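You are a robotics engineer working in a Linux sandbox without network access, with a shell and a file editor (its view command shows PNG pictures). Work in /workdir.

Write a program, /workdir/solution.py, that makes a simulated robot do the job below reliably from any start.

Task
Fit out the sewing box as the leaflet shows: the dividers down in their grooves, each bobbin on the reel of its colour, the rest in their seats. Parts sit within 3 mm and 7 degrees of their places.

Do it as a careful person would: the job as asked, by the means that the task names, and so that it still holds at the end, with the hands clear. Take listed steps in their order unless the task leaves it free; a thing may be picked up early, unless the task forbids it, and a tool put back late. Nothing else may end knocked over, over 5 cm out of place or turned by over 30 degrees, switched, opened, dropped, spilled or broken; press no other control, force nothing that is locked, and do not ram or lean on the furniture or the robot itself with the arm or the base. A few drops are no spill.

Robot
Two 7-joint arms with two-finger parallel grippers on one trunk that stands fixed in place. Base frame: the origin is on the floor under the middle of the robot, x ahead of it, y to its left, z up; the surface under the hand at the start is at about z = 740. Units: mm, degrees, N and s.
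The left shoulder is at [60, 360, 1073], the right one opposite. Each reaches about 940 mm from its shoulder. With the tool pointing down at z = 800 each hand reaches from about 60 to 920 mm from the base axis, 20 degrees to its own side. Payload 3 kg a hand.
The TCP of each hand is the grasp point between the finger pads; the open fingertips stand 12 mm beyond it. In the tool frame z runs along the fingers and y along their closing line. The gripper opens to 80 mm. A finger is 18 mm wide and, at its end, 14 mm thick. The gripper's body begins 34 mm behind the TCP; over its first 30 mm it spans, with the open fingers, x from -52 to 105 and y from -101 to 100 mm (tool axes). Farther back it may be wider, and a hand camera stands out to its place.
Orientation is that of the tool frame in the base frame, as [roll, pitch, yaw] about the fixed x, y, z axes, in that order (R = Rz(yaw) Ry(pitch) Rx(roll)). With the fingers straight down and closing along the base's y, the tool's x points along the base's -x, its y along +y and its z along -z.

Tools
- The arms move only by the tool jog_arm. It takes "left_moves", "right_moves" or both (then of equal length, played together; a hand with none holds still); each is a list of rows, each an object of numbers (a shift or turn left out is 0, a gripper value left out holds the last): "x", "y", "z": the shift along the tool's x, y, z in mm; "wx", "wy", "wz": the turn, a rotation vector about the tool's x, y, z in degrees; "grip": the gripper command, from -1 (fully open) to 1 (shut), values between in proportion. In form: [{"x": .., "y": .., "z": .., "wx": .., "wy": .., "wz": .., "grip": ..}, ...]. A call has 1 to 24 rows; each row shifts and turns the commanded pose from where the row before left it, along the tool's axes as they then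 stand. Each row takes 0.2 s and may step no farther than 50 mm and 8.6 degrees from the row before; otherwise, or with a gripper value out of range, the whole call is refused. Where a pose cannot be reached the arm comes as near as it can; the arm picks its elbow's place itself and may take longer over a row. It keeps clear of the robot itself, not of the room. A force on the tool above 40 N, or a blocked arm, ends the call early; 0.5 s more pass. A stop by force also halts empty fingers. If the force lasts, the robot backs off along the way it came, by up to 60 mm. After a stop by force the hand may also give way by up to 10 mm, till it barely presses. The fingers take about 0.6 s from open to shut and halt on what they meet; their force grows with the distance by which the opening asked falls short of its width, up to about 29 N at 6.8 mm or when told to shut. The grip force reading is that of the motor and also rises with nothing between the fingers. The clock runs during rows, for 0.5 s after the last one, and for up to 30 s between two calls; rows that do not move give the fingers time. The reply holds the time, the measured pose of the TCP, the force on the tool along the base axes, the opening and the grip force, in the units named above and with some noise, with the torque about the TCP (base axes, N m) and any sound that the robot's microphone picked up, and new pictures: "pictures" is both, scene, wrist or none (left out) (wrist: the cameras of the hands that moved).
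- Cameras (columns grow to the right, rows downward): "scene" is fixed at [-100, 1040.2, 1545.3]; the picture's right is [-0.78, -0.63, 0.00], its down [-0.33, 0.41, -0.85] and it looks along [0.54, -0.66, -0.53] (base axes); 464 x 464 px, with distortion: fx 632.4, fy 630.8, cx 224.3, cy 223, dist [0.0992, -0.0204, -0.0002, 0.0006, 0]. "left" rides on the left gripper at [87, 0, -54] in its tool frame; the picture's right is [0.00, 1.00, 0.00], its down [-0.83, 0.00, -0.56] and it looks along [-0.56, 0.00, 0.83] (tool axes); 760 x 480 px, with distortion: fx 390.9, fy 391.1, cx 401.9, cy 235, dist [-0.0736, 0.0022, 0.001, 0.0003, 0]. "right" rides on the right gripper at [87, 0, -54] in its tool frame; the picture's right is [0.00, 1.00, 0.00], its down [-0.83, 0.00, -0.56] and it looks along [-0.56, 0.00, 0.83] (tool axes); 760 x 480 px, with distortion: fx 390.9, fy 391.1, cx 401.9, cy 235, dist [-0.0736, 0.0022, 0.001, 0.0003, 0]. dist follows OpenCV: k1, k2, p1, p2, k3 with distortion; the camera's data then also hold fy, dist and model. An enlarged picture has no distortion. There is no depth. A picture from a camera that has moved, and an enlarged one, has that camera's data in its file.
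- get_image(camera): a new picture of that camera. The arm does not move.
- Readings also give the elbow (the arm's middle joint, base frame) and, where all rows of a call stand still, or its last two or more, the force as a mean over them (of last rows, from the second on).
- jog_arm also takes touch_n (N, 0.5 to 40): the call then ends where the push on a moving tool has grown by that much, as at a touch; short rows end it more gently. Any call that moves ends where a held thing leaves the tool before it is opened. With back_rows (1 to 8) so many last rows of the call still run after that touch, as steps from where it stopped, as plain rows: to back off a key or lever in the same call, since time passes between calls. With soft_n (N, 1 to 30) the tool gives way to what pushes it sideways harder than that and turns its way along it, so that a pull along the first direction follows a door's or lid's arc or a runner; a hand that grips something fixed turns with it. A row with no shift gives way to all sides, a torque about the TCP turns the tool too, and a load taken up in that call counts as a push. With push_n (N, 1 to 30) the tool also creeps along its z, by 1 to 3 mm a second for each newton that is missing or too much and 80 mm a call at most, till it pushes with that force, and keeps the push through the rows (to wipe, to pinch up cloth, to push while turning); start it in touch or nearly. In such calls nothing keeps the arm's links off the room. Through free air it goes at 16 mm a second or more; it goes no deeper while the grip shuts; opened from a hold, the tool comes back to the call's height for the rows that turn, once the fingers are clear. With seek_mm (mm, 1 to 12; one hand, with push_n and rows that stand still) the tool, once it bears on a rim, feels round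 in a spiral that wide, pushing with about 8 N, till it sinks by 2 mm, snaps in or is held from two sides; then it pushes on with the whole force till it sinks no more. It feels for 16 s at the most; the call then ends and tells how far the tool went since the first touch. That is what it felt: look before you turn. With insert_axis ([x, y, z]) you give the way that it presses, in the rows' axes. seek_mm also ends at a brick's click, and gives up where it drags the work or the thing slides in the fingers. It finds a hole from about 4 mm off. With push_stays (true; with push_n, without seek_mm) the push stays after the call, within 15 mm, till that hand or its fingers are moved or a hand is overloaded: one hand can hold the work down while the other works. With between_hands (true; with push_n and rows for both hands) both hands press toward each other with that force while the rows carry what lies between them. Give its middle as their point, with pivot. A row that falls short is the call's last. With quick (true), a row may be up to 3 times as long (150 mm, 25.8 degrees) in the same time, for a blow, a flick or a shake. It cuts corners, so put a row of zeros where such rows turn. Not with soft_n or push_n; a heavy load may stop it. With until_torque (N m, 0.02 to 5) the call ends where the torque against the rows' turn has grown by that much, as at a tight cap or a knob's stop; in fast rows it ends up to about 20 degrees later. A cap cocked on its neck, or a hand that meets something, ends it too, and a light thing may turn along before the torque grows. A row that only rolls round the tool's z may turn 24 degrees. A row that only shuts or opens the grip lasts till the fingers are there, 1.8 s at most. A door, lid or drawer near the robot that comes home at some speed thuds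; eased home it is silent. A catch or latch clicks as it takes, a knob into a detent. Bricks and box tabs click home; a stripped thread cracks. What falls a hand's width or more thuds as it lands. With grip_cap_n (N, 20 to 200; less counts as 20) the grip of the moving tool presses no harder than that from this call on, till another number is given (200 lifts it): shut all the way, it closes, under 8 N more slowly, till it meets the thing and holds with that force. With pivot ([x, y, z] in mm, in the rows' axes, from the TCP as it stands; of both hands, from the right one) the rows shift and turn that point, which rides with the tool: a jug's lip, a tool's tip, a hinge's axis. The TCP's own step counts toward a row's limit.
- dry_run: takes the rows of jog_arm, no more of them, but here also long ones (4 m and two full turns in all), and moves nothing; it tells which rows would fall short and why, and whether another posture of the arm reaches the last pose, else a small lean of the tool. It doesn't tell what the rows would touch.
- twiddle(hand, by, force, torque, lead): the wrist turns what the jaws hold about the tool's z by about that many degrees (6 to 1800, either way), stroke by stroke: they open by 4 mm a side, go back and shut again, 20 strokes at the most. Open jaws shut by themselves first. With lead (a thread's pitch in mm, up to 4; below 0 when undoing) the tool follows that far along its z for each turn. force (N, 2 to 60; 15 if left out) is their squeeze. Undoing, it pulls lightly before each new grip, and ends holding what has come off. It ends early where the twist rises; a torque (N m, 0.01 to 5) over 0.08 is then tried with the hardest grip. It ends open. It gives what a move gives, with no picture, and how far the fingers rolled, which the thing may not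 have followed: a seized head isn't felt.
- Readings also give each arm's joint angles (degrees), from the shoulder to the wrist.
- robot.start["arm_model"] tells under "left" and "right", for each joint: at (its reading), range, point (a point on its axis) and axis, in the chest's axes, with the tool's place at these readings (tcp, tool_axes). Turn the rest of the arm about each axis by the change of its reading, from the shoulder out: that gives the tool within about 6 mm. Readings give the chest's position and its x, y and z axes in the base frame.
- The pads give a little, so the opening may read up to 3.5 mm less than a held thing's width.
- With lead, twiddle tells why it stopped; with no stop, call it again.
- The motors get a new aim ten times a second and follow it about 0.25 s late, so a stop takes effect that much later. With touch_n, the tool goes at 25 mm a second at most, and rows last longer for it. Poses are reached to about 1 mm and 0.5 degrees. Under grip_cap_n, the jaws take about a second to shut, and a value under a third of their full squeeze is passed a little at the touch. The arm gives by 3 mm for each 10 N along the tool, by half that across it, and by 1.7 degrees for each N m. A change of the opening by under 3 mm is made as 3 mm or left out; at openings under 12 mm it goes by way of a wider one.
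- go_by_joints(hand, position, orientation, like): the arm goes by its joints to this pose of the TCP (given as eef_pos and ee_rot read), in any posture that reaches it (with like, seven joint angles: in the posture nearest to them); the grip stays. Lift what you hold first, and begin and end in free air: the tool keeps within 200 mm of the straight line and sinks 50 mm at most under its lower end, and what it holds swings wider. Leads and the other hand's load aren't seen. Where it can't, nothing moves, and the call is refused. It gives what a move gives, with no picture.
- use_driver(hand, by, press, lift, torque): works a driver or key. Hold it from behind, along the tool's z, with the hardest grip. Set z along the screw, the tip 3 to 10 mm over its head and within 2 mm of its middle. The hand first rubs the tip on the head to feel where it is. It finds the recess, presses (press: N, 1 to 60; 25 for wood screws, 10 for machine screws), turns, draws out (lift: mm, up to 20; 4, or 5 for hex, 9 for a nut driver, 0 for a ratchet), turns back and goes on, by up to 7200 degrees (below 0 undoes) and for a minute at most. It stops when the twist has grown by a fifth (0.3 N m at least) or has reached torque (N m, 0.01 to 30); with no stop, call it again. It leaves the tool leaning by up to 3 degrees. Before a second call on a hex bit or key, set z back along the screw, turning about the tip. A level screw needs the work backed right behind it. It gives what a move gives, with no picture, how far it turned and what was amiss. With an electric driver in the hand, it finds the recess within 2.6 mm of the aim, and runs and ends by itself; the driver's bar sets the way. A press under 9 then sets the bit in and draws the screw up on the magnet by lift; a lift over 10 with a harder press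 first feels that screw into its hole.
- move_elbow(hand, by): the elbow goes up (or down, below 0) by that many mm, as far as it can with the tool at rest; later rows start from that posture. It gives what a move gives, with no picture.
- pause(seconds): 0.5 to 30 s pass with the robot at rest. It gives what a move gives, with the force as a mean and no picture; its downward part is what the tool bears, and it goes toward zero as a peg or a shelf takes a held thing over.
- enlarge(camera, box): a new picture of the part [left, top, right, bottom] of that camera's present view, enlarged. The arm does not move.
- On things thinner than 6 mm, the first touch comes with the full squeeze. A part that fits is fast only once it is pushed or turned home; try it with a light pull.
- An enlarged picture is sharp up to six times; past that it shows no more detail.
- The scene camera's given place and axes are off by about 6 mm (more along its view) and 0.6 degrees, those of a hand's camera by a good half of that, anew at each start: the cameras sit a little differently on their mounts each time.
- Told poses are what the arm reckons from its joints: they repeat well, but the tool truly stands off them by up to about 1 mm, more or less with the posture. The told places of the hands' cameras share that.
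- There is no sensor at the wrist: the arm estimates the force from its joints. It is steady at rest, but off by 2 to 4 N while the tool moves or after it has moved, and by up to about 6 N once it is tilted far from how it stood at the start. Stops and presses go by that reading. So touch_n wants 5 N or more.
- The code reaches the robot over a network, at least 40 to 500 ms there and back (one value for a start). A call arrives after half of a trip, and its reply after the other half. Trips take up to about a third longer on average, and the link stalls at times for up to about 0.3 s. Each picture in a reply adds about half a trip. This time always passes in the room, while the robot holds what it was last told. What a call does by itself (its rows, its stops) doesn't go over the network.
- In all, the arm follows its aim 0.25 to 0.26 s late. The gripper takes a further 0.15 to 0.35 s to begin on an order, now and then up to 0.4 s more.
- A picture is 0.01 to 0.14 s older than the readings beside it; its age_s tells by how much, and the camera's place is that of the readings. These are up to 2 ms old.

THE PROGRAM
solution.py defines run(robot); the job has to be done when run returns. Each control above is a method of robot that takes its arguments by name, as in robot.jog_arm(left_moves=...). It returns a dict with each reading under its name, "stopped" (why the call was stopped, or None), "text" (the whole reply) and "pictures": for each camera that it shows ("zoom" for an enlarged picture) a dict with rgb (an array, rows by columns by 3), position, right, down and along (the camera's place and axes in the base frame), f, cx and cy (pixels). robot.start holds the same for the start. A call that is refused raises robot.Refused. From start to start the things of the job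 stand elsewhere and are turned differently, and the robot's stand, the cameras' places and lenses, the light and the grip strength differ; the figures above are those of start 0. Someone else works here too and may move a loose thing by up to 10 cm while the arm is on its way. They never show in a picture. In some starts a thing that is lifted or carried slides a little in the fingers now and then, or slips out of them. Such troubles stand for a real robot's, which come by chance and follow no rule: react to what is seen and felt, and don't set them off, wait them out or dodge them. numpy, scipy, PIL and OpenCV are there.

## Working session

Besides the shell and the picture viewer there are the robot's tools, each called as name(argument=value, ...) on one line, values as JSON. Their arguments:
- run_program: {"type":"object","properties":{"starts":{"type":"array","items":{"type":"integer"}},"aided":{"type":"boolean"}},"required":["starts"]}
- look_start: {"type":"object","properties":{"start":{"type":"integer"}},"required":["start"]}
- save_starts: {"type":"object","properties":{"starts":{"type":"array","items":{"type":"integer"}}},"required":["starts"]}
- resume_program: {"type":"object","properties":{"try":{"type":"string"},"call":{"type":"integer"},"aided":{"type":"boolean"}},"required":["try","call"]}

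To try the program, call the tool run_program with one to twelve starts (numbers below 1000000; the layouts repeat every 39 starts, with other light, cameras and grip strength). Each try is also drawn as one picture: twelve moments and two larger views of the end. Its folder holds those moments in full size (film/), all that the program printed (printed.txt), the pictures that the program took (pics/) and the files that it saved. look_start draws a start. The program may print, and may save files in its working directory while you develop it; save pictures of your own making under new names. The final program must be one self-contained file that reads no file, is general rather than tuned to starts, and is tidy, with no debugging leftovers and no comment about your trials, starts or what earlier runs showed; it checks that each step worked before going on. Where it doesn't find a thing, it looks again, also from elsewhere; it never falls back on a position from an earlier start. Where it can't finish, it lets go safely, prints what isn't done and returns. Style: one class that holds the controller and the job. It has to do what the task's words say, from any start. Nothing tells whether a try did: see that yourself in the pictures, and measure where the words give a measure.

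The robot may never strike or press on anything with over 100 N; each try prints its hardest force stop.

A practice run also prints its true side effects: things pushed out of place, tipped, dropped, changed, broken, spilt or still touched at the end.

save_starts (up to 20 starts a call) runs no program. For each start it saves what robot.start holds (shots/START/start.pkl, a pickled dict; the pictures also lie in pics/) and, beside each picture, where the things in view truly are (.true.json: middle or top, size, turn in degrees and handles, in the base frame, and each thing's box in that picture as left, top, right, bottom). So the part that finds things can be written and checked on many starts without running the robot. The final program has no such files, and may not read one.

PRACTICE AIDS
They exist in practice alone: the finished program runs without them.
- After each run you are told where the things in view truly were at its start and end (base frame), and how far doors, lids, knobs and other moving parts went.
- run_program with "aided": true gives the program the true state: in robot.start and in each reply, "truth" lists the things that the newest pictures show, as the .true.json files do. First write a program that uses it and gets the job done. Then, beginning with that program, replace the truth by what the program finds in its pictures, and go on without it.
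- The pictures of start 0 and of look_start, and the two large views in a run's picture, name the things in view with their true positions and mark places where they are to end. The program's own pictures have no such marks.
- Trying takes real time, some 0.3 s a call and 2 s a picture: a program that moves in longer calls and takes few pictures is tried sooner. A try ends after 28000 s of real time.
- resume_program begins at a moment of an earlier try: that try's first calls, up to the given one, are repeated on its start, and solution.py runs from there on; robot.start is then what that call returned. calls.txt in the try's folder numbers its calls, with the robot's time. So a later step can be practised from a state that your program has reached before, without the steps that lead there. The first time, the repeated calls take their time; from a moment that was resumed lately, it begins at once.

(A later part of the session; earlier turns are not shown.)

```bash
cd /workdir; cat src/c_move.py
```

```text
    # ---------------------------------------------------------------- moving

    def measured(self, hand):
        """The hand's pose as read, with its yaw counted on from the aim."""
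        tool = Rotation.from_euler("xyz", self.read[hand + "_ee_rot"], degrees=True).as_matrix()
        angles = self.angles(tool @ DOWN)
        angles[0] += 360 * round((self.aim[hand][3] - angles[0]) / 360)
        return np.r_[self.read[hand + "_eef_pos"], angles]

    def load(self, hand):
        return self.held if self.held and self.held.hand == hand else None

    def held_frame(self):
        return self.tool(self.measured(self.held.hand)) @ self.held.grasp

    @staticmethod
    def raised(pose, by):
        return pose + np.r_[0, 0, by, 0, 0, 0]

    @staticmethod
    def between(start, end, pace=45):
        """The poses after the start on a straight way to the end, one for each row."""
        change = end - start
        count = max(np.linalg.norm(change[:3]) / pace, np.abs(change[3:]).sum() / 8.4)
        return list(np.linspace(start, end, int(count) + 2)[1:])

    def jog(self, hand, poses, opening=None, look=False, pressing=False, **options):
        """Run through the poses. Returns whether the hand got to the last one."""
        while poses:
            batch, poses = poses[:24], poses[24:]
            rows = []
            for start, end in zip([self.aim[hand]] + batch, batch):
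                step = np.linalg.inv(self.tool(start)) @ self.tool(end)
                turn = Rotation.from_matrix(step[:3, :3]).as_rotvec(degrees=True)
                rows.append(dict(zip(("x", "y", "z", "wx", "wy", "wz"), np.r_[step[:3, 3], turn].tolist())))
            if opening is not None:
                rows[0]["grip"] = float(np.clip(1 - opening / 40, -1, 1))
            if look and not poses:
                options["pictures"] = "wrist"
            self.read.update(self.robot.jog_arm(**{hand + "_moves": rows}, **options))
            self.aim[hand] = batch[-1]
            error = self.measured(hand) - self.aim[hand]
            arrived = not self.read["stopped"] and np.abs(error).max() < 8
            if not (arrived and pressing):
                self.aim[hand] = self.aim[hand] + error * (0.25 if arrived and np.abs(error).max() < 1.5 else 1)
            if self.load(hand) and self.read[hand + "_width"] < max(self.held.width - 7, 0.6):
                self.held.part.frame = self.frame(np.r_[self.aim[hand][:2], TABLE - 50])
                self.held = None
                raise RuntimeError("it slipped out of the fingers")
            if not arrived:
                return False
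        return True

    def go(self, hand, *legs, **options):
        """Go through free air, with a short halt after each leg: a pose or a list of poses."""
        poses = [self.aim[hand]]
        for leg in legs:
            for pose in np.atleast_2d(leg):
                poses += self.between(poses[-1], pose)
            poses.append(poses[-1])
        if not self.jog(hand, poses[1:], **options):
            raise RuntimeError(f"the {hand} hand did not get through: {self.read['stopped'] or 'it fell short'}")

    def feel(self, hand, pose, pace, force):
        """Go toward the pose until the hand meets something. Returns whether it did."""
        return not self.jog(hand, self.between(self.aim[hand], pose, pace), touch_n=force)

    def travel(self, hand, goal, **options):
        """Rise, cross over everything and come down at the goal; an idle hand waits aside."""
        other = "left" if hand == "right" else "right"
        if not self.load(other) and np.abs(self.aim[other] - PARK[other]).max() > 20 and np.any(goal != PARK[hand]):
            self.travel(other, np.array(PARK[other], float))
        start = self.aim[hand]
        legs = []
        if np.linalg.norm((goal - start)[:2]) > 15 or np.abs(goal - start)[3:].max() > 6:
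            load = self.load(hand)
            hanging = 12
            if load:
                lowest = min(self.carry(self.tool(pose) @ load.grasp, load.part.hull)[:, 2].min() - pose[2] for pose in (start, goal))
                hanging = max(hanging, (3 if load.part.round else 10) - lowest)
            obstacles = self.obstacles(load and load.part)
            for z in TABLE + PIN_TOP + hanging + np.arange(12, 300, 20):
                ends = [self.raised(pose, max(z - pose[2], 0)) for pose in (start, goal)]
                legs = [ends[0], [self.drawn_in(hand, pose) for pose in self.between(*ends, 35)] + ends[1:]]
                if all(self.clearance(pose, 80, obstacles) > 12 for pose in legs[1]):
                    break
        self.go(hand, *legs, goal, **options)

    def drawn_in(self, hand, pose):
        """The pose, moved toward the shoulder until it is in easy reach."""
        inward = (SHOULDER[hand] - pose[:3]) * [1, 1, 0]
        while self.spare_reach(hand, pose) < 12:
            pose = pose + np.r_[3 * inward / np.linalg.norm(inward), 0, 0, 0]
        return pose

    def look(self, hand, pose, **options):
        self.travel(hand, pose, look=True, **options)
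        return self.make_view(hand, self.read["pictures"][hand])

    def look_at(self, hand, target, distance, slant=25, turn=0):
        """A view of the target from the shoulder's side, more slanted where the reach is short."""
        yaw = self.heading(target - SHOULDER[hand]) + turn
        ahead = np.degrees(np.arccos(self.mount[hand][2, 2]))
        for slant in (slant, slant + 10, slant + 20):
            pose = self.view_pose(hand, target, distance, yaw, ahead - slant)
            if self.spare_reach(hand, pose) > -60:
                break
        pose = self.drawn_in(hand, pose)
        obstacles = self.obstacles()
        while self.clearance(pose, 80, obstacles) < 25 and pose[2] < TABLE + 400:
            pose = self.raised(pose, 20)
        return self.look(hand, pose, opening=None if self.load(hand) else 80)

    def view_pose(self, hand, target, distance, yaw, pitch):
        pose = np.array([0, 0, 0, yaw, pitch, 0], float)
        pose[:3] = target - self.carry(self.tool(pose) @ self.mount[hand], UP * distance)
        return pose

    def grip(self, hand, opening):
        self.jog(hand, [self.aim[hand]], opening=opening, pressing=True)
        return self.read[hand + "_width"]

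    # ---------------------------------------------------------------- planning

    def spare_reach(self, hand, pose):
        """How much farther from the shoulder the wrist's centre could be."""
        along = self.tool(pose)[:3, 2]
        wrist = pose[:3] - 207 * along - SHOULDER[hand]
        across = wrist - along * (wrist @ along)
        return LONGEST_STRETCH - np.linalg.norm(wrist - 88 * across / np.linalg.norm(across))

    def yaws(self, hand, point, first=0, step=5):
        """The yaws in steps from the first that the wrist can turn to at the point."""
        low, high = self.heading(point - SHOULDER[hand]) + TWIST[hand]
        return first + step * np.arange(np.ceil((low - first) / step), (high - first) / step)

    def obstacles(self, without=None, near=None):
        """Points on the tops of all that the hand has to keep clear of."""
        clouds = [self.clutter]
        clouds += [self.carry(part.frame, part.hull) for part in self.parts
                   if part.frame is not None and part is not without]
        if self.box is not None:
            fittings = [self.ring(x, y, radius, top) for x, y, radius, top in HOLDERS.values()]
            fittings += [self.ring(x, PIN_Y, PIN_RADIUS, PIN_TOP, 6) for x in PIN_X.values()]
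            for half in (BOX_OUTER, BOX_INNER):
                corners = np.c_[np.array([(1, 1), (-1, 1), (-1, -1), (1, -1)]) * half, np.full(4, BOX_TOP)]
                fittings += map(np.linspace, corners, np.roll(corners, 1, 0), (40, 70, 40, 70))
            clouds.append(self.carry(self.box, np.vstack(fittings)))
        cloud = np.vstack(clouds)
        return cloud if near is None else cloud[np.linalg.norm(cloud[:, :2] - near[:2], axis=1) < 220]

    def clearance(self, pose, opening, obstacles):
        """The least gap between the hand and the obstacles or the table; below 0 they overlap."""
        tool = self.tool(pose)
        x, y, z = ((obstacles - pose[:3]) @ tool[:3, :3]).T
        blocks = np.vstack([HAND_BLOCKS, np.add(FINGER_BLOCKS, [0, 0, opening / 2, opening / 2, 0])])
        x0, x1, y0, y1, bottom = blocks.T[..., None]
        out = np.array([np.maximum(x0 - x, x - x1), np.maximum(np.where(y0, y0, -y1) - abs(y), abs(y) - y1), z - bottom])
        gaps = np.linalg.norm(np.maximum(out, 0), axis=0) + np.minimum(out.max(axis=0), 0)
        rise = tool[2, :3]
        lowest = pose[2] + np.minimum(x0 * rise[0], x1 * rise[0]) - y1 * abs(rise[1]) + bottom * rise[2]
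        return min(gaps.min(initial=99), 3 * (lowest.min() - TABLE))

    def leeway(self, hand, pose, opening, obstacles):
        """The clearance at the pose; less where the hand can barely reach it and rise from it,
        and less where something has gone wrong in a like pose."""
        spare = min(self.spare_reach(hand, pose), self.spare_reach(hand, self.raised(pose, 90)))
        if spare <= 0:
            return -np.inf
        mishaps = sum(np.abs(pose - other)[[0, 1, 3]].max() < 25 for other in self.mishaps)
        return min(self.clearance(pose, opening, obstacles), 1 + spare / 3, 2 / mishaps if mishaps else np.inf)

    def pose_for(self, part, grasp, target, yaw):
        """The pose near the yaw that brings the part, lying in the tool as the grasp says, to
        the target. A round part may be turned any way about its axis, a divider end for end."""
        if part.round:
            axis = DOWN @ grasp[:3, 2]
            angles = np.r_[yaw, np.degrees([-np.arcsin(axis[0]), np.arctan2(axis[1], axis[2])])]
            return np.r_[target[:3, 3] - self.carry(self.tool(np.r_[0, 0, 0, angles]), grasp[:3, 3]), angles]
        wanted = self.tool(np.array([0, 0, 0, yaw, 0, 0]))
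        tool = max((target @ self.frame(0, (flip, 0, 0)) @ np.linalg.inv(grasp) for flip in (0, 180)),
                   key=lambda tool: np.sum(tool[:3, :3] * wanted[:3, :3] * [1, 1, 9]))
        own, pitch, _ = self.angles(tool[:3, :3] @ DOWN)
        return np.r_[tool[:3, 3], own + 360 * round((yaw - own) / 360), pitch, 0]

    def plan(self, hand, part, grasp, target, opening, enough, step=5):
        """The best pose in reach for the part at the target, and its clearance."""
        obstacles = self.obstacles(part, near=target[:3, 3])
        outward = self.heading(target[:3, 3] - SHOULDER[hand])
        best = (-np.inf, -np.inf, None)
        for yaw in self.yaws(hand, target[:3, 3], self.heading(target[:, 0]), step if part.round else 180):
            pose = self.pose_for(part, grasp, target, yaw)
            gap = self.leeway(hand, pose, opening, obstacles)
            merit = min(gap, enough) - abs(yaw - outward) / 200
            if merit > best[0] and abs(pose[3] - yaw) < 45:
                best = (merit, gap, pose)
        return best[1:]

    def plain_grasp(self, part, pitch=0):
        """The grasp from above on a part that stands; a short divider is held off its middle."""
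        lift = max(part.hold, 2.5 + 12 * np.cos(np.radians(pitch)) + 9 * np.sin(np.radians(pitch)))
        aside = 5 * (pitch > 40) if part.round else 0 if part.long else -20
        return np.linalg.inv(self.tool(np.array([aside, 0, lift, 0, pitch, 0])))

    def end_grasp(self, part):
        """The grasp by its edges on the end of a divider that lies flat."""
        return np.linalg.inv(self.tool(np.array([min(part.length / 2 - 11, 95), -11, DIVIDER_HEIGHT / 2, 0, 0, 90])))

    def opening_for(self, part, grasp):
        if part.round:
            return 14 + part.width + 2 * abs(grasp[1, 3])
        return 14 + np.ptp(self.carry(grasp, part.hull)[:, 1])

    def plan_standing(self, part):
        """The hand, pose and grasp for a part that stands: upright if it can be, and by a hand
        that can also seat it if there is one. Where the hand has no room right over a round
        part, it stays to one side, and one finger sweeps the part in."""
        best = (-np.inf, None)
        ways = product((0, 1, -1), (0, 10, 20, 30, 38, 46)) if part.round else [(0, 0)]
        for (side, pitch), hand in product(ways, SHOULDER):
            cost = pitch / 10 + 4 * abs(side)
            if 5 - cost <= best[0]:
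                continue
            centred = self.plain_grasp(part, pitch)
            grasp = self.frame((0, side * (64 - part.width) / 2, 0)) @ centred
            gap, pose = self.plan(hand, part, grasp, part.frame, self.opening_for(part, grasp), 7, 10)
            if gap > 0 and min(gap, 5) - cost > best[0]:
                direct = self.plan(hand, part, centred, self.box @ part.seat, part.width + 5, 4, 10)[0] > 0.5
                merit = min(gap, 5) - cost - 1.5 * (not direct)
                if merit > best[0] and (direct or part.round):
                    best = (merit, (hand, pose, grasp))
        return best[1]

    def plan_flat(self, part, frame):
        """The right hand's hold on the end of a divider that lies flat on the table."""
        gap, pose = self.plan("right", part, self.end_grasp(part), frame, DIVIDER_HEIGHT + 14, 7)
        return ("right", pose, self.end_grasp(part)) if gap > 0 else None

    def plan_passing(self, part):
        """The left hand's hold on a divider that the right hand holds up."""
        return "left", self.pose_for(part, self.plain_grasp(part), part.frame, 0), self.plain_grasp(part)

    def rescue_grasps(self, part, hand):
        """Poses, with their cost and the part's width between the pads, that lift a fallen part."""
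        frame, middle = part.frame, self.carry(part.frame, part.middle)
        if part.round:
            flipped = [self.turned(part, frame, (180, 0, 0))] * part.either_way
            for own, yaw, pitch in product([frame] + flipped, self.yaws(hand, middle, 0, 10), (-20, -10, 0, 20)):
                ahead, aside, up = self.frame(0, (yaw, 0, 0))[:3, :3].T @ own[:3, 2]
                righted = pitch + np.degrees(np.arctan2(-ahead, up)) + 360 * (up < -0.9 and ahead > 0)
                if abs(aside) < 0.26:
                    point = self.carry(own, UP * max(part.middle[2], min(part.hold, 2 * part.middle[2] - 9)))
                    ground = self.carry(own, part.hull)[:, 2].min()
                    point[2] = max(point[2], ground + 14.5, middle[2] + part.width / 2 - 20)
                    yield 4 * abs(aside) + abs(righted - np.clip(righted, -20, 60)) / 12, np.r_[point, yaw, pitch, 0], part.width
            return
        for yaw, along in product(self.yaws(hand, middle, self.heading(frame[:, 0]), 180),
                                  np.arange(15 - part.length / 2, part.length / 2 - 14, 8)):
            angles = yaw, -np.degrees(np.arcsin(frame[2, 0])) * np.sign(np.cos(np.radians(yaw - self.heading(frame[:, 0])))), 0
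            axes = self.frame(0, angles)[:3, :3]
            across, rise = np.abs(frame[:3, 2] @ axes[:, 1:]) * DIVIDER_HEIGHT / 2
            point = middle + along * frame[:3, 0]
            if across > 7.5:
                tip = np.maximum(point + (11 - rise) * axes[:, 2], (0, -np.inf, TABLE + 13))
                yield abs(along) / 50 + rise / 4, np.r_[tip, angles], 2 * across + 2
            if rise > 7.5:
                yield abs(along) / 50 + across / 4, np.r_[point + (rise - 2) * axes[:, 2], angles], 2 * across + 4

    def plan_rescue(self, part):
        """The hand, pose and opening of the best hold on a fallen part, or None."""
        obstacles = self.obstacles(part)
        best = (-np.inf, None)
        for hand in SHOULDER:
            for cost, pose, width in self.rescue_grasps(part, hand):
                for slack in (12, 6):
                    if 5 - cost - (12 - slack) / 3 > best[0]:
                        gap = min(self.leeway(hand, self.raised(pose, by), width + more, obstacles)
                                  for by, more in ((1.5, slack), (20, slack), (1.5, -2)))
                        merit = min(gap, 5) - cost - (12 - slack) / 3
                        if merit > best[0] and gap > 0:
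                            best = (merit, (hand, pose, width + slack))
        return best[1]

    def plan_drag(self, part):
        """The hand, pose and shift with which shut fingertips slide a part into the open."""
        obstacles = self.obstacles(part)
        points = self.carry(part.frame, part.hull)
        nearest = KDTree(obstacles[obstacles[:, 2] > points[:, 2].min() + 3, :2])

        def room(shift):
            gaps = [nearest.query((points + share * shift)[:, :2])[0] for share in np.linspace(0.1, 1, 10)]
            return np.mean(np.minimum(np.min(gaps, axis=1), 30)) - 50 * np.mean(np.less(gaps, 3))

        shift = max(np.vstack([self.ring(0, 0, distance, 0, 24) for distance in (15, 45)]), key=room)
        top = self.carry(part.frame, part.middle) + UP * (12 + part.width / 2)
        options = []
        for hand in SHOULDER:
            for yaw in self.yaws(hand, top, 0, 10):
                poses = [np.r_[top + share * shift, yaw, 0, 0] for share in (0, 0.5, 1)]
                gap = min(self.leeway(hand, pose, 0, obstacles) for pose in poses)
                options.append((min(gap, 5) - abs(yaw) / 200, hand, poses[0], shift))
        merit, *plan = max(options, key=lambda option: option[0])
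        if merit < -4:
            raise RuntimeError("no hand can get at it")
        return plan

    def resting_leans(self):
        """The hand's pitch and roll in which to let go of the held part on the table, best first:
        a round part upright, a divider flat or else so that it falls flat."""
        part, grasp = self.held.part, self.held.grasp
        if part.round:
            axis = DOWN @ grasp[:3, 2]
            upright = np.degrees(np.arctan2(-axis[0], axis[2]))
            upright += 360 * (upright < -120)
            return [(pitch, 0) for pitch in np.clip(upright, -20, (72, 64, 56, 48))]
        pitch = np.degrees(np.arctan(grasp[2, 0] / grasp[0, 0]))
        return [(pitch, 0 if self.held.width > 12 else 22)]

    def plan_rest(self):
        """The pose in which to let go of the held part on a bare spot, and its frame then."""
        part, hand, grasp = self.held.part, self.held.hand, self.held.grasp
        obstacles = self.obstacles(part)
        nearest = KDTree(obstacles[:, :2])
        cells = self.map_cells(TABLE)[::8, ::8][self.room[::8, ::8] > 45]
        cells = cells[nearest.query(cells[:, :2])[0] > 50]
        cost = np.linalg.norm(cells - self.aim[hand][:3], axis=1) + 0.5 * np.linalg.norm(cells - self.box[:3, 3], axis=1)
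        for cell in cells[np.argsort(cost)]:
            if any(self.spare_reach(taker, np.r_[cell + 15 * UP, 0, 0, 0]) < 40 for taker in ("left", "right")[:2 - part.round]):
                continue
            for yaw in sorted(self.yaws(hand, cell, 0, 15), key=lambda yaw: abs(yaw - self.aim[hand][3])):
                options = []
                for index, lean in enumerate(self.resting_leans()):
                    points = self.carry(self.tool(np.r_[0, 0, 0, yaw, lean]) @ grasp, part.hull)
                    pose = np.r_[cell - np.r_[points.mean(axis=0)[:2], points[:, 2].min()], yaw, lean]
                    drop = max(0, 0.5 - self.clearance(pose, self.held.width + 8, obstacles[:0]) / 3)
                    options.append((drop + 3 * index, self.raised(pose, drop)))
                pose = min(options, key=lambda option: option[0])[1]
                frame = self.tool(pose) @ grasp
                points = self.carry(frame, part.hull)[:, :2]
                if (self.sample(self.room.T, (points - MAP_LOW) / MAP_STEP).min() > 15 and nearest.query(points)[0].min() > 22
                        and self.leeway(hand, self.raised(pose, 2), self.held.width + 10, obstacles) > 5
                        and (part.round or self.held.width < 12 or self.plan_flat(part, frame))):
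                    return pose, frame
        raise RuntimeError("there is no room to set it down")
```

```bash
cd /workdir; cat src/d_job.py
```

```text
    # ---------------------------------------------------------------- looking around

    def overview(self, shift=0):
        spots = {"left": ((490, 150, 20), (530, 450, 20), (780, 450, 30), (780, 150, 30)),
                 "right": ((520, -280, 20), (490, -40, 20), (780, -40, 30), (780, -280, 30))}
        views = []
        for hand in spots:
            for x, y, slant in spots[hand]:
                target = np.array([x - shift, y + shift, TABLE])
                views.append(self.look(hand, self.view_pose(hand, target, 420, 0, 34 - slant), opening=80))
        return views

    def look_round(self, spot, distance, hand=None):
        hand = hand or min(SHOULDER, key=lambda hand: np.linalg.norm(SHOULDER[hand] - spot))
        turns = (70, 0, -70) if hand == "left" else (-70, 0, 70)
        return [self.look_at(hand, np.r_[spot[:2], TABLE + 10], distance, 25, turn) for turn in turns]

    def survey(self):
        """Find the box, learn from it how the cameras sit, and then find all parts."""
        for shift in (0, 50, -50):
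            views = self.overview(shift)
            self.box = self.find_box(views)
            if self.box is not None:
                break
        else:
            raise RuntimeError("the box was not found")
        self.map_table(views)
        for hand, turns in (("right", (-50, 50, 0)), ("left", (0, 85, -90))):
            close = [self.look_at(hand, self.box[:3, 3], 310, 30, turn) for turn in turns]
            self.find_pads(close)
            self.box, _ = self.align(close, self.box_edges, self.box, (10, 10, 0.3, 0, 0, 3), (12, 8, 5, 3, 2), calibrate=True)
        self.map_table(views)
        self.find_dividers([part for part in self.parts if not part.round], views)
        self.map_rack(views)
        for part in self.parts:
            if part.round:
                score, frame = self.find_round(part, views)
                part.frame = frame if score > 0.45 else None

    def search(self, part, views):
        """The part's frame in whatever stance the views show it, or None."""
        if part.round:
            score, frame = self.find_round(part, views)
            if score < 0.8:
                fallen = self.find_fallen_round(part, views)
                if fallen[0] > score + 0.08:
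                    score, frame = fallen
        else:
            score, frame = self.find_fallen_divider(part, views)
        return frame if score > 0.45 else None

    def find_again(self, part, attempt):
        """Look round the part's last place and, failing that, over the whole table, until the
        part is seen from near by. Returns whether it turns out to sit in its place."""
        searched_all = False
        for distance in (340, 290, 290, 290):
            if part.frame is None and not searched_all:
                part.frame, searched_all = self.search(part, self.overview(20 * (attempt % 3))), True
            if part.frame is None:
                break
            spot = self.carry(part.frame, part.middle)
            views = self.look_round(spot, distance)
            if self.sits(part, views):
                return True
            part.frame = self.search(part, views)
            if part.frame is not None and np.linalg.norm((self.carry(part.frame, part.middle) - spot)[:2]) < 110:
                break
        if part.frame is None:
            raise RuntimeError("it was not found")
        return False

    def pinpoint(self, part, view):
        """The part's frame from a close view."""
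        frame = part.frame
        if part.round:
            score, frame = self.climb(part, frame, [view], (3, 3, 0, 0, 0, 0))
            if score > 0.45:
                return self.align([view], self.part_edges(part), frame, (2, 2, 0, 0, 0, 0), (4, 2))[0]
        else:
            axes = self.frame(0, (self.heading(frame[:, 0]), 0, 0))[:3, :3]
            for aside, turn in product((0, 7, -7), (0, 4, -4)):
                start = self.nudged(frame, np.r_[0, aside, 0, 0, 0, turn], axes)
                fitted, met = self.align([view], self.part_edges(part), start, (5, 3, 0, 0, 0, 2), (12, 8, 4, 2), axes)
                if met > 0.6:
                    return fitted
        raise RuntimeError("it is not where it was")

    def check_box(self, view):
        frame, met = self.align([view], self.box_edges, self.box, (1, 1, 0, 0, 0, 0.3), (8, 4, 2))
        if met < 0.25:
            views = self.look_round(self.box[:3, 3], 360, view.hand)
            frame = self.find_box(views)
            if frame is None:
                raise RuntimeError("the box is not where it was")
            frame = max((frame, frame @ self.frame(0, (180, 0, 0))), key=lambda frame: frame[:3, 0] @ self.box[:3, 0])
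            frame = self.align(views, self.box_edges, frame, (3, 3, 0, 0, 0, 1), (4, 2))[0]
        self.box = frame
        for part in self.parts:
            if part.done:
                part.frame = self.box @ part.seat

    def check_held(self, view):
        """Measure how the held part lies in the tool. Returns whether it lies about as before."""
        part, axes, edges = self.held.part, view.tool[:3, :3], self.part_edges(self.held.part)
        before = view.tool @ self.held.grasp
        if part.round:
            frame, met = self.align([view], edges, before, (1, 0.5, 0.5, 0.3, 0.5, 0), (6, 4, 2), axes)
        else:
            frame = self.align([view], edges, before, (0, 1, 0, 0, 0, 0.5), (9, 6, 3), axes)[0]
            frame = self.slide_to_marks(part, view, frame)
            frame, met = self.align([view], edges, frame, (0.5, 0.5, 0, 0, 0, 0.3), (3, 2), axes)
        self.held.grasp = np.linalg.inv(view.tool) @ frame
        return met > 0.5 and np.linalg.norm(frame - before) < (2 if part.round else 1.3)

    def sits(self, part, views):
        """Whether the views show the part in its place."""
        seat = self.box @ part.seat
        frame, met = self.align(views, self.part_edges(part), seat, (1, 1, 0, 0, 0, 0), (4, 2))
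        return met > 0.4 and np.linalg.norm(frame - seat) < 2.5

    # ---------------------------------------------------------------- handling

    def pick(self, part, planner):
        """Take the part after a close look, in the way that the planner gives."""
        for _ in range(3):
            plan = planner(part)
            if plan is None:
                raise RuntimeError("no hand can get at it")
            hand, pose, grasp = plan
            opening = self.opening_for(part, grasp)
            if part.round:
                view = self.look(hand, self.raised(pose, max(60, part.hold + 15)), opening=opening)
            else:
                back = np.r_[self.carry(self.tool(pose), (part.length / 2 - 60, 0, -120)), pose[3:]]
                view = self.look(hand, self.drawn_in(hand, back), opening=60)
            before, part.frame = part.frame, self.pinpoint(part, view)
            if np.linalg.norm(part.frame - before) < 4:
                break
        self.take(part, hand, self.pose_for(part, grasp, part.frame, pose[3]), opening)

    def take(self, part, hand, pose, opening, short=3):
        """Come down to the pose, shut the fingers on the part and lift it. If the other hand
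        holds the part, that hand lets go and draws back. The way down may end so much short."""
        above = self.raised(pose, 45)
        self.travel(hand, above, opening=opening)
        near = self.raised(pose, 5)
        if not self.jog(hand, self.between(above, near, 5) + self.between(near, pose, 1.3) + [pose], touch_n=8):
            self.feel(hand, pose, 1.3, 12)
        if self.measured(hand)[2] > pose[2] + short:
            raise RuntimeError("the fingers met something on the way down")
        width = self.grip(hand, 0)
        if not (part.width - 7 < width < part.width + 4 if part.round else 0.6 < width < DIVIDER_HEIGHT + 3):
            raise RuntimeError("the fingers did not get hold of it")
        grasp = self.squared(part, np.linalg.inv(self.tool(self.measured(hand))) @ part.frame, width)
        giver, self.held = self.held, SimpleNamespace(part=part, hand=hand, grasp=grasp, width=width, ready=False)
        if giver:
            self.grip(giver.hand, giver.width + 16)
            self.go(giver.hand, np.r_[self.carry(self.tool(self.aim[giver.hand]), -120 * UP), self.aim[giver.hand][3:]])
        self.go(hand, above)

    def squared(self, part, grasp, width):
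        """The grasp after the pads have centred the part and turned it square to them."""
        if part.round:
            axis = grasp[:3, 2]
            square = axis * [1, 0, 1]
        else:
            axis = grasp[:3, 1 if width < 12 else 2]
            square = axis * [0, 1, 0]
        turn = Rotation.align_vectors([square], [axis])[0].as_rotvec(degrees=True)
        grasp = self.nudged(grasp, np.r_[0, 0, 0, turn], pivot=np.linalg.inv(grasp)[:3, 3])
        grasp[1, 3] -= self.carry(grasp, part.middle)[1]
        return grasp

    def release(self, frame, rise=60):
        """Let go and rise. Returns a view of the part."""
        held, self.held = self.held, None
        held.part.frame = frame
        self.grip(held.hand, max(held.width + 7, 12))
        return self.look(held.hand, self.raised(self.aim[held.hand], rise))

    def set_down(self):
        """Put the held part on a bare spot of the table."""
        part, hand = self.held.part, self.held.hand
        pose, frame = self.plan_rest()
        self.travel(hand, self.raised(pose, 25))
        self.feel(hand, self.raised(pose, -8), 1.5, 7)
        self.release(self.frame(np.r_[self.carry(frame, part.middle)[:2], TABLE]) if part.round else frame)

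    def drag(self, hand, pose, shift):
        self.travel(hand, self.raised(pose, 30), opening=0)
        self.feel(hand, self.raised(pose, -4), 1.5, 7)
        self.jog(hand, self.between(self.aim[hand], self.aim[hand] + np.r_[shift, 0, 0, 0], 5), push_n=7)
        self.go(hand, self.raised(self.measured(hand), 50))

    def pass_over(self, part):
        """Take a flat divider with the right hand, turn it upright and give it to the left."""
        self.pick(part, lambda part: self.plan_flat(part, part.frame))
        place = (self.frame(HANDOVER) @ np.linalg.inv(self.held.grasp))[:3, 3]
        self.travel("right", np.r_[place, 0, 0, 0])
        self.go("right", np.r_[place, 0, 0, 90])
        part.frame = self.held_frame()
        self.pick(part, self.plan_passing)

    def fetch(self, part):
        """Get the part into a hand as it is to go into the box. A fallen part may first have to
        be righted, or laid where it can be taken; then no hand holds it yet."""
        middle = self.carry(part.frame, part.middle)
        flat = not part.round and middle[2] < TABLE + 5.5
        if flat:
            along = part.frame[:3, 0] * np.sign(np.cross(part.frame[:3, 0], part.frame[:3, 2])[2])
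            part.frame = self.frame(np.r_[middle[:2], TABLE + 2], (self.heading(along), 0, -90)) @ self.frame(-part.middle)
        if self.tilt(part.frame) < (6 if part.round else 25) and self.plan_standing(part):
            self.pick(part, self.plan_standing)
            self.held.ready = True
        elif flat and self.plan_flat(part, part.frame):
            self.pass_over(part)
            self.held.ready = True
        elif plan := self.plan_rescue(part):
            self.take(part, *plan, short=6)
        else:
            self.drag(*self.plan_drag(part))

    def square_up(self):
        """Stand the held divider on the box's rim. That turns it level between the fingers and
        tells how low it hangs; if it has slid up or down, the fingers take hold anew."""
        part, hand = self.held.part, self.held.hand
        self.held.grasp[:3, :3] = np.rint(self.held.grasp[:3, :3])
        self.held.grasp[:, 3] = self.plain_grasp(part)[:, 3]
        options = []
        for side in (1, -1):
            across = side * np.abs(part.seat[:2, 1]) * np.add(BOX_OUTER, BOX_INNER) / 2
            rim = self.box @ self.frame(np.r_[across, BOX_TOP], self.angles(part.seat))
            gap, pose = self.plan(hand, part, self.held.grasp, rim, 12, 4)
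            if gap > 0:
                options.append((min(gap, 8) - np.linalg.norm((pose - self.aim[hand])[:3]) / 500, pose))
        if not options:
            raise RuntimeError("the box's rim is not free")
        pose = max(options, key=lambda option: option[0])[1]
        self.travel(hand, self.raised(pose, 30))
        if not self.feel(hand, self.raised(pose, -16), 2, 12):
            raise RuntimeError("it did not come to stand on the rim")
        if abs(self.measured(hand)[2] - pose[2]) > 2:
            held, self.held = self.held, None
            self.grip(hand, 12)
            self.jog(hand, [pose, pose])
            self.held = held
            self.grip(hand, 0)
        self.held.grasp[2, 3] += self.measured(hand)[2] - pose[2]

    def line_up(self, pose, tolerance):
        """Go to the pose, and try again until the arm comes to rest near enough to it."""
        part, hand = self.held.part, self.held.hand
        lever = 0 if part.round else part.length / 2
        self.travel(hand, pose)
        for _ in range(6):
            error = self.measured(hand) - pose
            if np.linalg.norm(error[:2]) + lever * abs(np.radians(error[3])) < tolerance:
                break
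            self.go(hand, self.raised(pose, 4), pose)

    def insert(self, depth, sweep):
        """Lower the held part from above its seat. Returns whether it came to rest down in it."""
        part, hand = self.held.part, self.held.hand
        mouth = self.aim[hand]
        if part.round:
            entered, near, beyond = (self.raised(mouth, -by) for by in (min(9, depth - 3), depth - 3, depth + 4))
            poses = self.between(mouth, entered, 1.5) + self.between(entered, near, 5) + self.between(near, beyond, 1.5)
            self.jog(hand, poses, touch_n=7)
        else:
            self.work_in(hand, mouth, sweep)
            self.feel(hand, self.raised(mouth, -depth - 4), 2, 8)
        return abs(self.held_frame()[2, 3] - (self.box @ part.seat)[2, 3]) < 2

    def work_in(self, hand, mouth, sweep):
        """Lower a divider with a small circling motion, so that each end finds its groove.
        Meanwhile it may sweep lengthwise by so much each way."""
        along, across = self.tool(mouth)[:3, :2].T
        poses = [self.raised(mouth, -2)]
        for row, share in enumerate(np.linspace(0, 1, 43 if sweep else 19)):
            angle, size = np.radians(60 * row), min(0.5 + 2 * share, 1, 3.5 - 3 * share)
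            ahead = 0.6 * size * np.cos(angle) + sweep * np.sin(2 * np.pi * share)
            shift = ahead * along + 1.2 * size * np.sin(angle) * across
            poses.append(self.raised(mouth, -3 - 4.5 * share) + np.r_[shift, 0, 0, 0])
        self.jog(hand, poses + [self.raised(mouth, -8)], pressing=True)

    def seat(self):
        """Bring the held part down into its seat. Returns False if this hold will not do."""
        part, hand = self.held.part, self.held.hand
        depth = part.entry - part.seat[2, 3] + 3
        for attempt in range(1 if part.round else 6):
            if attempt:
                self.square_up()
            gap, pose = self.plan(hand, part, self.held.grasp, self.box @ part.seat, part.width + 5, 4)
            if gap < 0:
                return False
            view = self.look(hand, self.raised(pose, depth + (11 if part.round else 42)))
            if not self.check_held(view) and not attempt:
                continue
            self.check_box(view)
            pose = self.raised(self.pose_for(part, self.held.grasp, self.box @ part.seat, pose[3]), depth)
            self.line_up(pose, 0.8)
            if self.insert(depth, sweep=1.6 * (attempt % 2)):
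                return True
        return False

    # ---------------------------------------------------------------- the job

    def fit(self, part):
        """Work at one part until it is seen to sit in its place. Returns whether it does."""
        known = part.frame is not None
        for attempt in range(16):
            try:
                if not self.held:
                    if not known and self.find_again(part, attempt):
                        return True
                    known = False
                    self.fetch(part)
                if self.held and self.held.ready and self.seat():
                    if self.sits(part, [self.release(self.box @ part.seat)]):
                        return True
                elif self.held:
                    stood = part.round and self.held.ready
                    self.set_down()
                    known = stood
            except self.troubles as trouble:
                print(f"{part.name}: {trouble}")
                self.back_off()
        return False

    def back_off(self):
        """Rise from wherever a hand has been stopped; empty fingers open a little first."""
        for hand in SHOULDER:
            with suppress(*self.troubles):
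                if self.aim[hand][2] < TABLE + 140:
                    self.mishaps.append(self.aim[hand])
                    if not self.load(hand):
                        self.grip(hand, max(self.read[hand + "_width"] + 6, 12))
                    self.jog(hand, self.between(self.aim[hand], self.raised(self.aim[hand], 70), 20))

    def run(self):
        try:
            self.survey()
            for part in self.parts:
                part.done = self.fit(part)
                if not part.done:
                    break
                part.frame = self.box @ part.seat
            if self.held:
                self.set_down()
            self.look_round(self.box[:3, 3], 340, "left")
        except self.troubles as trouble:
            print(trouble)
            self.back_off()
        missing = [part.name for part in self.parts if not part.done]
        print("Not done: " + ", ".join(missing) if missing else "The box is fitted out.")


def run(robot):
    SewingBoxJob(robot).run()
```

```bash
cd /workdir; cat dev/debug.py; cat dev/t22.py; cat dev/h_drop.py; cat dev/c1.py; cat dev/h_views.py; cat dev/build.py; ls runs | tail -20
```

```text
# ======================= debug wrapper (not part of the final program)
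import pickle, time, traceback
np.set_printoptions(precision=2, suppress=True, linewidth=200)
class Rec:
    def __init__(s, r): s.r=r; s.start=r.start; s.Refused=r.Refused; s.n=0; s.job=None; s.t=0
    def __getattr__(s, name):
        def call(**k):
            o=getattr(s.r,name)(**k); s.n+=1; s.t=o.get('time',s.t)
            h='left' if 'left_moves' in k or k.get('hand')=='left' else 'right'
            opt={a:b for a,b in k.items() if not a.endswith('moves') and a!='pictures'}
            if h+'_width' in o:
                extra=[l for l in o['text'].split('\n') if not l.startswith(('left','right','time','chest','stopped','stops so far'))]
                stop=(o['stopped'] or '').replace('the force on the tool changed by as much as was asked; the commanded pose now lies on the row\'s line, as far along as the tool got','touch').replace('stopped in ','')
                log.write(f"#{s.n} t{s.t} {h[0]} n{len(k.get(h+'_moves',[]))} {opt or ''} p{o[h+'_eef_pos']} r{o[h+'_ee_rot']} F{o[h+'_force']} T{o[h+'_wrist_torque']} w{o[h+'_width']} {stop} {extra or ''}\n")
                if extra or stop and not stop.endswith('touch'): say('  !',stop[:60],extra or '')
            if o.get('pictures') or 'truth' in o: s.truth=o.get('truth')
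            return o
        return call
log=open('log.txt','w',buffering=1)
def say(*a):
    print(f'#{R.n}',*a); print('   ',*a,file=log)
def note(*a): print('   ',*a,file=log)
def six(f): return np.r_[f[:3,3],Rotation.from_matrix(f[:3,:3]).as_rotvec(degrees=True)]
def dif(a,b,ax=np.eye(3)): return np.r_[ax.T@(b-a)[:3,3],ax.T@Rotation.from_matrix(b[:3,:3]@a[:3,:3].T).as_rotvec(degrees=True)]
def state(j): return dict(aim=j.aim,mount=j.mount,told_mount=j.told_mount,table_colour=j.table_colour,box=j.box,held=j.held and (j.held.part.name,j.held.grasp),parts={p.name:(p.frame,p.done) for p in j.parts})
def wrap(name,fn):
    if hasattr(SewingBoxJob,name):
        old=getattr(SewingBoxJob,name); setattr(SewingBoxJob,name,lambda j,*a,**k:fn(old,j,*a,**k))
def w_view(old,j,hand,pic):
    pickle.dump((hand,{**pic,'rgb':cv2.imencode('.png',pic['rgb'])[1]},{k:v for k,v in j.read.items() if k not in('pictures','arm_model')},state(j)),open(f'v{R.n:03d}.pkl','wb'))
    return old(j,hand,pic)
wrap('make_view',w_view)
def w_align(old,j,views,e,f,spread,reaches,axes=np.eye(3),**k):
    o=old(j,views,e,f,spread,reaches,axes,**k); print(f'      align {sys._getframe(2).f_code.co_name}',dif(f,o[0],axes),round(o[1],2),file=log); return o
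import sys
wrap('align',w_align)
def w_take(old,j,p,h,pose,o,**k):
    print('      take',p.name,h,pose,round(o,1),file=log); return old(j,p,h,pose,o,**k)
wrap('take',w_take)
def w_sits(old,j,p,v):
    o=old(j,p,v);print('      sits',p.name,o,len(v),file=log)
    if o!=(len(v)==1): say('sits',o,p.name,len(v))
    return o
wrap('sits',w_sits)
def truth_of(j,p,near):
    key=p.name.replace('first ','').replace('second ','').split()
    c=[t for t in j.read.get('truth') or [] if all(k in t['name'] for k in key)]
    return min(c,key=lambda t:np.linalg.norm(t['centre']-near),default=None)
def w_again(old,j,p,a):
    try: return old(j,p,a)
    finally:
        if p.frame is not None:
            m=j.carry(p.frame,p.middle);t=truth_of(j,p,m);note('found',p.name,m.round(),'tilt',round(j.tilt(p.frame)),*(['true',t['centre'],t['tilt']] if t else []))
wrap('find_again',w_again)
def w_held(old,j,v):
    p=j.held.part;f=v.tool@j.held.grasp;mid=j.carry(f,p.middle);t=truth_of(j,p,mid)
    if t:
        d=v.tool[:3,:3].T@(t['centre']-mid)
        print('      true',d,t['tilt'],file=log)
        if np.linalg.norm(d)>2.5 or t['tilt']>1: say('SLID',p.name,d.round(1),t['tilt'])
    g=j.held.grasp.copy();o=old(j,v);print('      fit',o,dif(g,j.held.grasp),file=log)
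    if not o: say('hold unsure',p.name)
    return o
wrap('check_held',w_held)
def w_fit(old,j,p,*a):
    pickle.dump((state(j),j.table,j.room,j.clutter),open(f's{R.n:03d}.pkl','wb'))
    print('=====',p.name,R.n,file=log); t=R.t; o=old(j,p,*a); o or say(p.name,o,round(R.t-t),'s'); return o
wrap('fit',w_fit)
def w_say(n):
    def f(old,j,*a,**k): say(n); return old(j,*a,**k)
    wrap(n,f)
for n in('set_down','pass_over','drag'): w_say(n)
def w_ins(old,j,*a,**k):
    s=j.box@j.held.part.seat; b=j.box[:3,:3]; e0=dif(s,j.held_frame(),b); o=old(j,*a,**k)
    print('      insert',o,'from',e0,'to',dif(s,j.held_frame(),b),file=log)
    if not o: say('insert failed')
    return o
wrap('insert',w_ins)
def w_sq(old,j):
    g=j.held.grasp.copy();old(j);print('      squared',dif(g,j.held.grasp)[2].round(1),file=log)
wrap('square_up',w_sq)
def w_survey(old,j):
    if RESUME:
        st,j.table,j.room,j.clutter=pickle.loads(RESUME); restore(j,st); return
    old(j); say('survey',six(j.box),[p.name for p in j.parts if p.frame is None])
def restore(j,st):
    for k in('aim','mount','told_mount','table_colour','box'): setattr(j,k,st[k])
    for p in j.parts: p.frame,p.done=st['parts'][p.name]
wrap('survey',w_survey)
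RESUME=None
#HOOK
def run(robot):
    global R
    R=Rec(robot); t=time.time()
    try: SewingBoxJob(R).run()
    except Exception: traceback.print_exc(file=sys.stdout)
    say('end',R.t,'cpu',round(time.process_time()))
from off import *
import re,collections
D=collections.defaultdict(list)
for run in sys.argv[1:]:
    run=run.split('/')[-1];L=open(f'/workdir/runs/{run}/log.txt').read()
    for n,k in re.findall(r'ROUND (.*) (\d+)',L):
        ks=sorted(x for x in(int(f[-7:-4]) for f in glob.glob(f'/workdir/runs/{run}/v*.pkl')) if x>int(k))[:3]
        j,v=loadv(run,ks[0]);vs=[v]+[loadv(run,q,j)[1] for q in ks[1:]]
        for p in j.parts:
            seat=j.box@p.seat
            if np.mean([j.visible(v,j.carry(seat,p.hull)).mean() for v in vs])<.6: continue
            f,met=j.align(vs,j.part_edges(p),seat,(1,1,0,0,0,0),(4,2))
            D[p.name.split()[-1] if p.round else p.name,p.done].append((met,np.linalg.norm(f-seat),j.likeness(p,seat,vs)))
for k in sorted(D):
    a=np.array(D[k]);print(k,len(a),'met',np.percentile(a[:,0],[0,50,100]),'shift',np.percentile(a[:,1],[0,50,100]),'like',np.percentile(a[:,2],[0,50,100]))
# practice hook: let go of chosen parts in mid-carry, stop after N parts
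import random
DROPS={}; LAST=3
def w_travel(old,j,hand,goal,**k):
    h=j.load(hand)
    if h and h.part.name in DROPS and sys._getframe(2).f_code.co_name in('square_up','look') and np.linalg.norm((goal-j.aim[hand])[:2])>60:
        share=DROPS.pop(h.part.name);a=j.aim[hand].copy();a[2]=TABLE+PIN_TOP+h.part.hold+(15 if h.part.round else 22);b=goal.copy();b[2]=a[2]
        j.go(hand,a);way=j.between(a,a+(b-a)*share,35);way=way[-24:] if len(way)<=24 or not j.jog(hand,way[:-24]) else way[-24:]
        n=max(len(way)-3,0)
        if n: j.jog(hand,way[:n])
        say('DROP',h.part.name,round(share,2));j.jog(hand,way[n:],opening=h.width+12)
        h.part.frame=j.frame(np.r_[j.aim[hand][:2],TABLE-50]);j.held=None
        raise RuntimeError('dropped')
    return old(j,hand,goal,**k)
wrap('travel',w_travel)
def w_run(old,j):
    rng=random.Random(str(j.read['left_eef_pos'])+SEED)
    for n in WHICH: DROPS[n]=rng.uniform(0.1,1)
    full=j.parts
    j.survey()
    for p in j.parts:
        if p.name in ONLY: p.done=j.fit(p)
    for hand in SHOULDER: j.travel(hand,np.array(PARK[hand],float))
wrap('run',w_run)
SEED='a';WHICH=ONLY=['long divider','first short divider','second short divider']
def w_fit2(old,j,p):
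    o=old(j,p);p.done=o;p.frame=j.box@p.seat
    if p.name.startswith(('long','second','purple','green','thim','needle','pinc')):
        print('ROUND',p.name,R.n,file=log);j.look_round((j.box@p.seat)[:3,3],340)
    return o
wrap('fit',w_fit2)
import sys,glob
s=''.join(open(f).read() for f in sorted(glob.glob('/workdir/src/*.py')))
if 'final' not in sys.argv:
    s+=open('/workdir/dev/debug.py').read().replace('#HOOK',''.join(open(a).read() for a in sys.argv[1:]))
compile(s,'s','exec');open('/workdir/solution.py','w').write(s);print(len(s.split('\n')),'lines')
016_start13
016_start15
016_start16
016_start17
016_start7
016_start8
016_start9
017_start2
018_start7
019_start11
019_start18
019_start4
019_start9
020_start0
021_start0
022_start12
023_start2
024_start2
025_start12
026_start12
```

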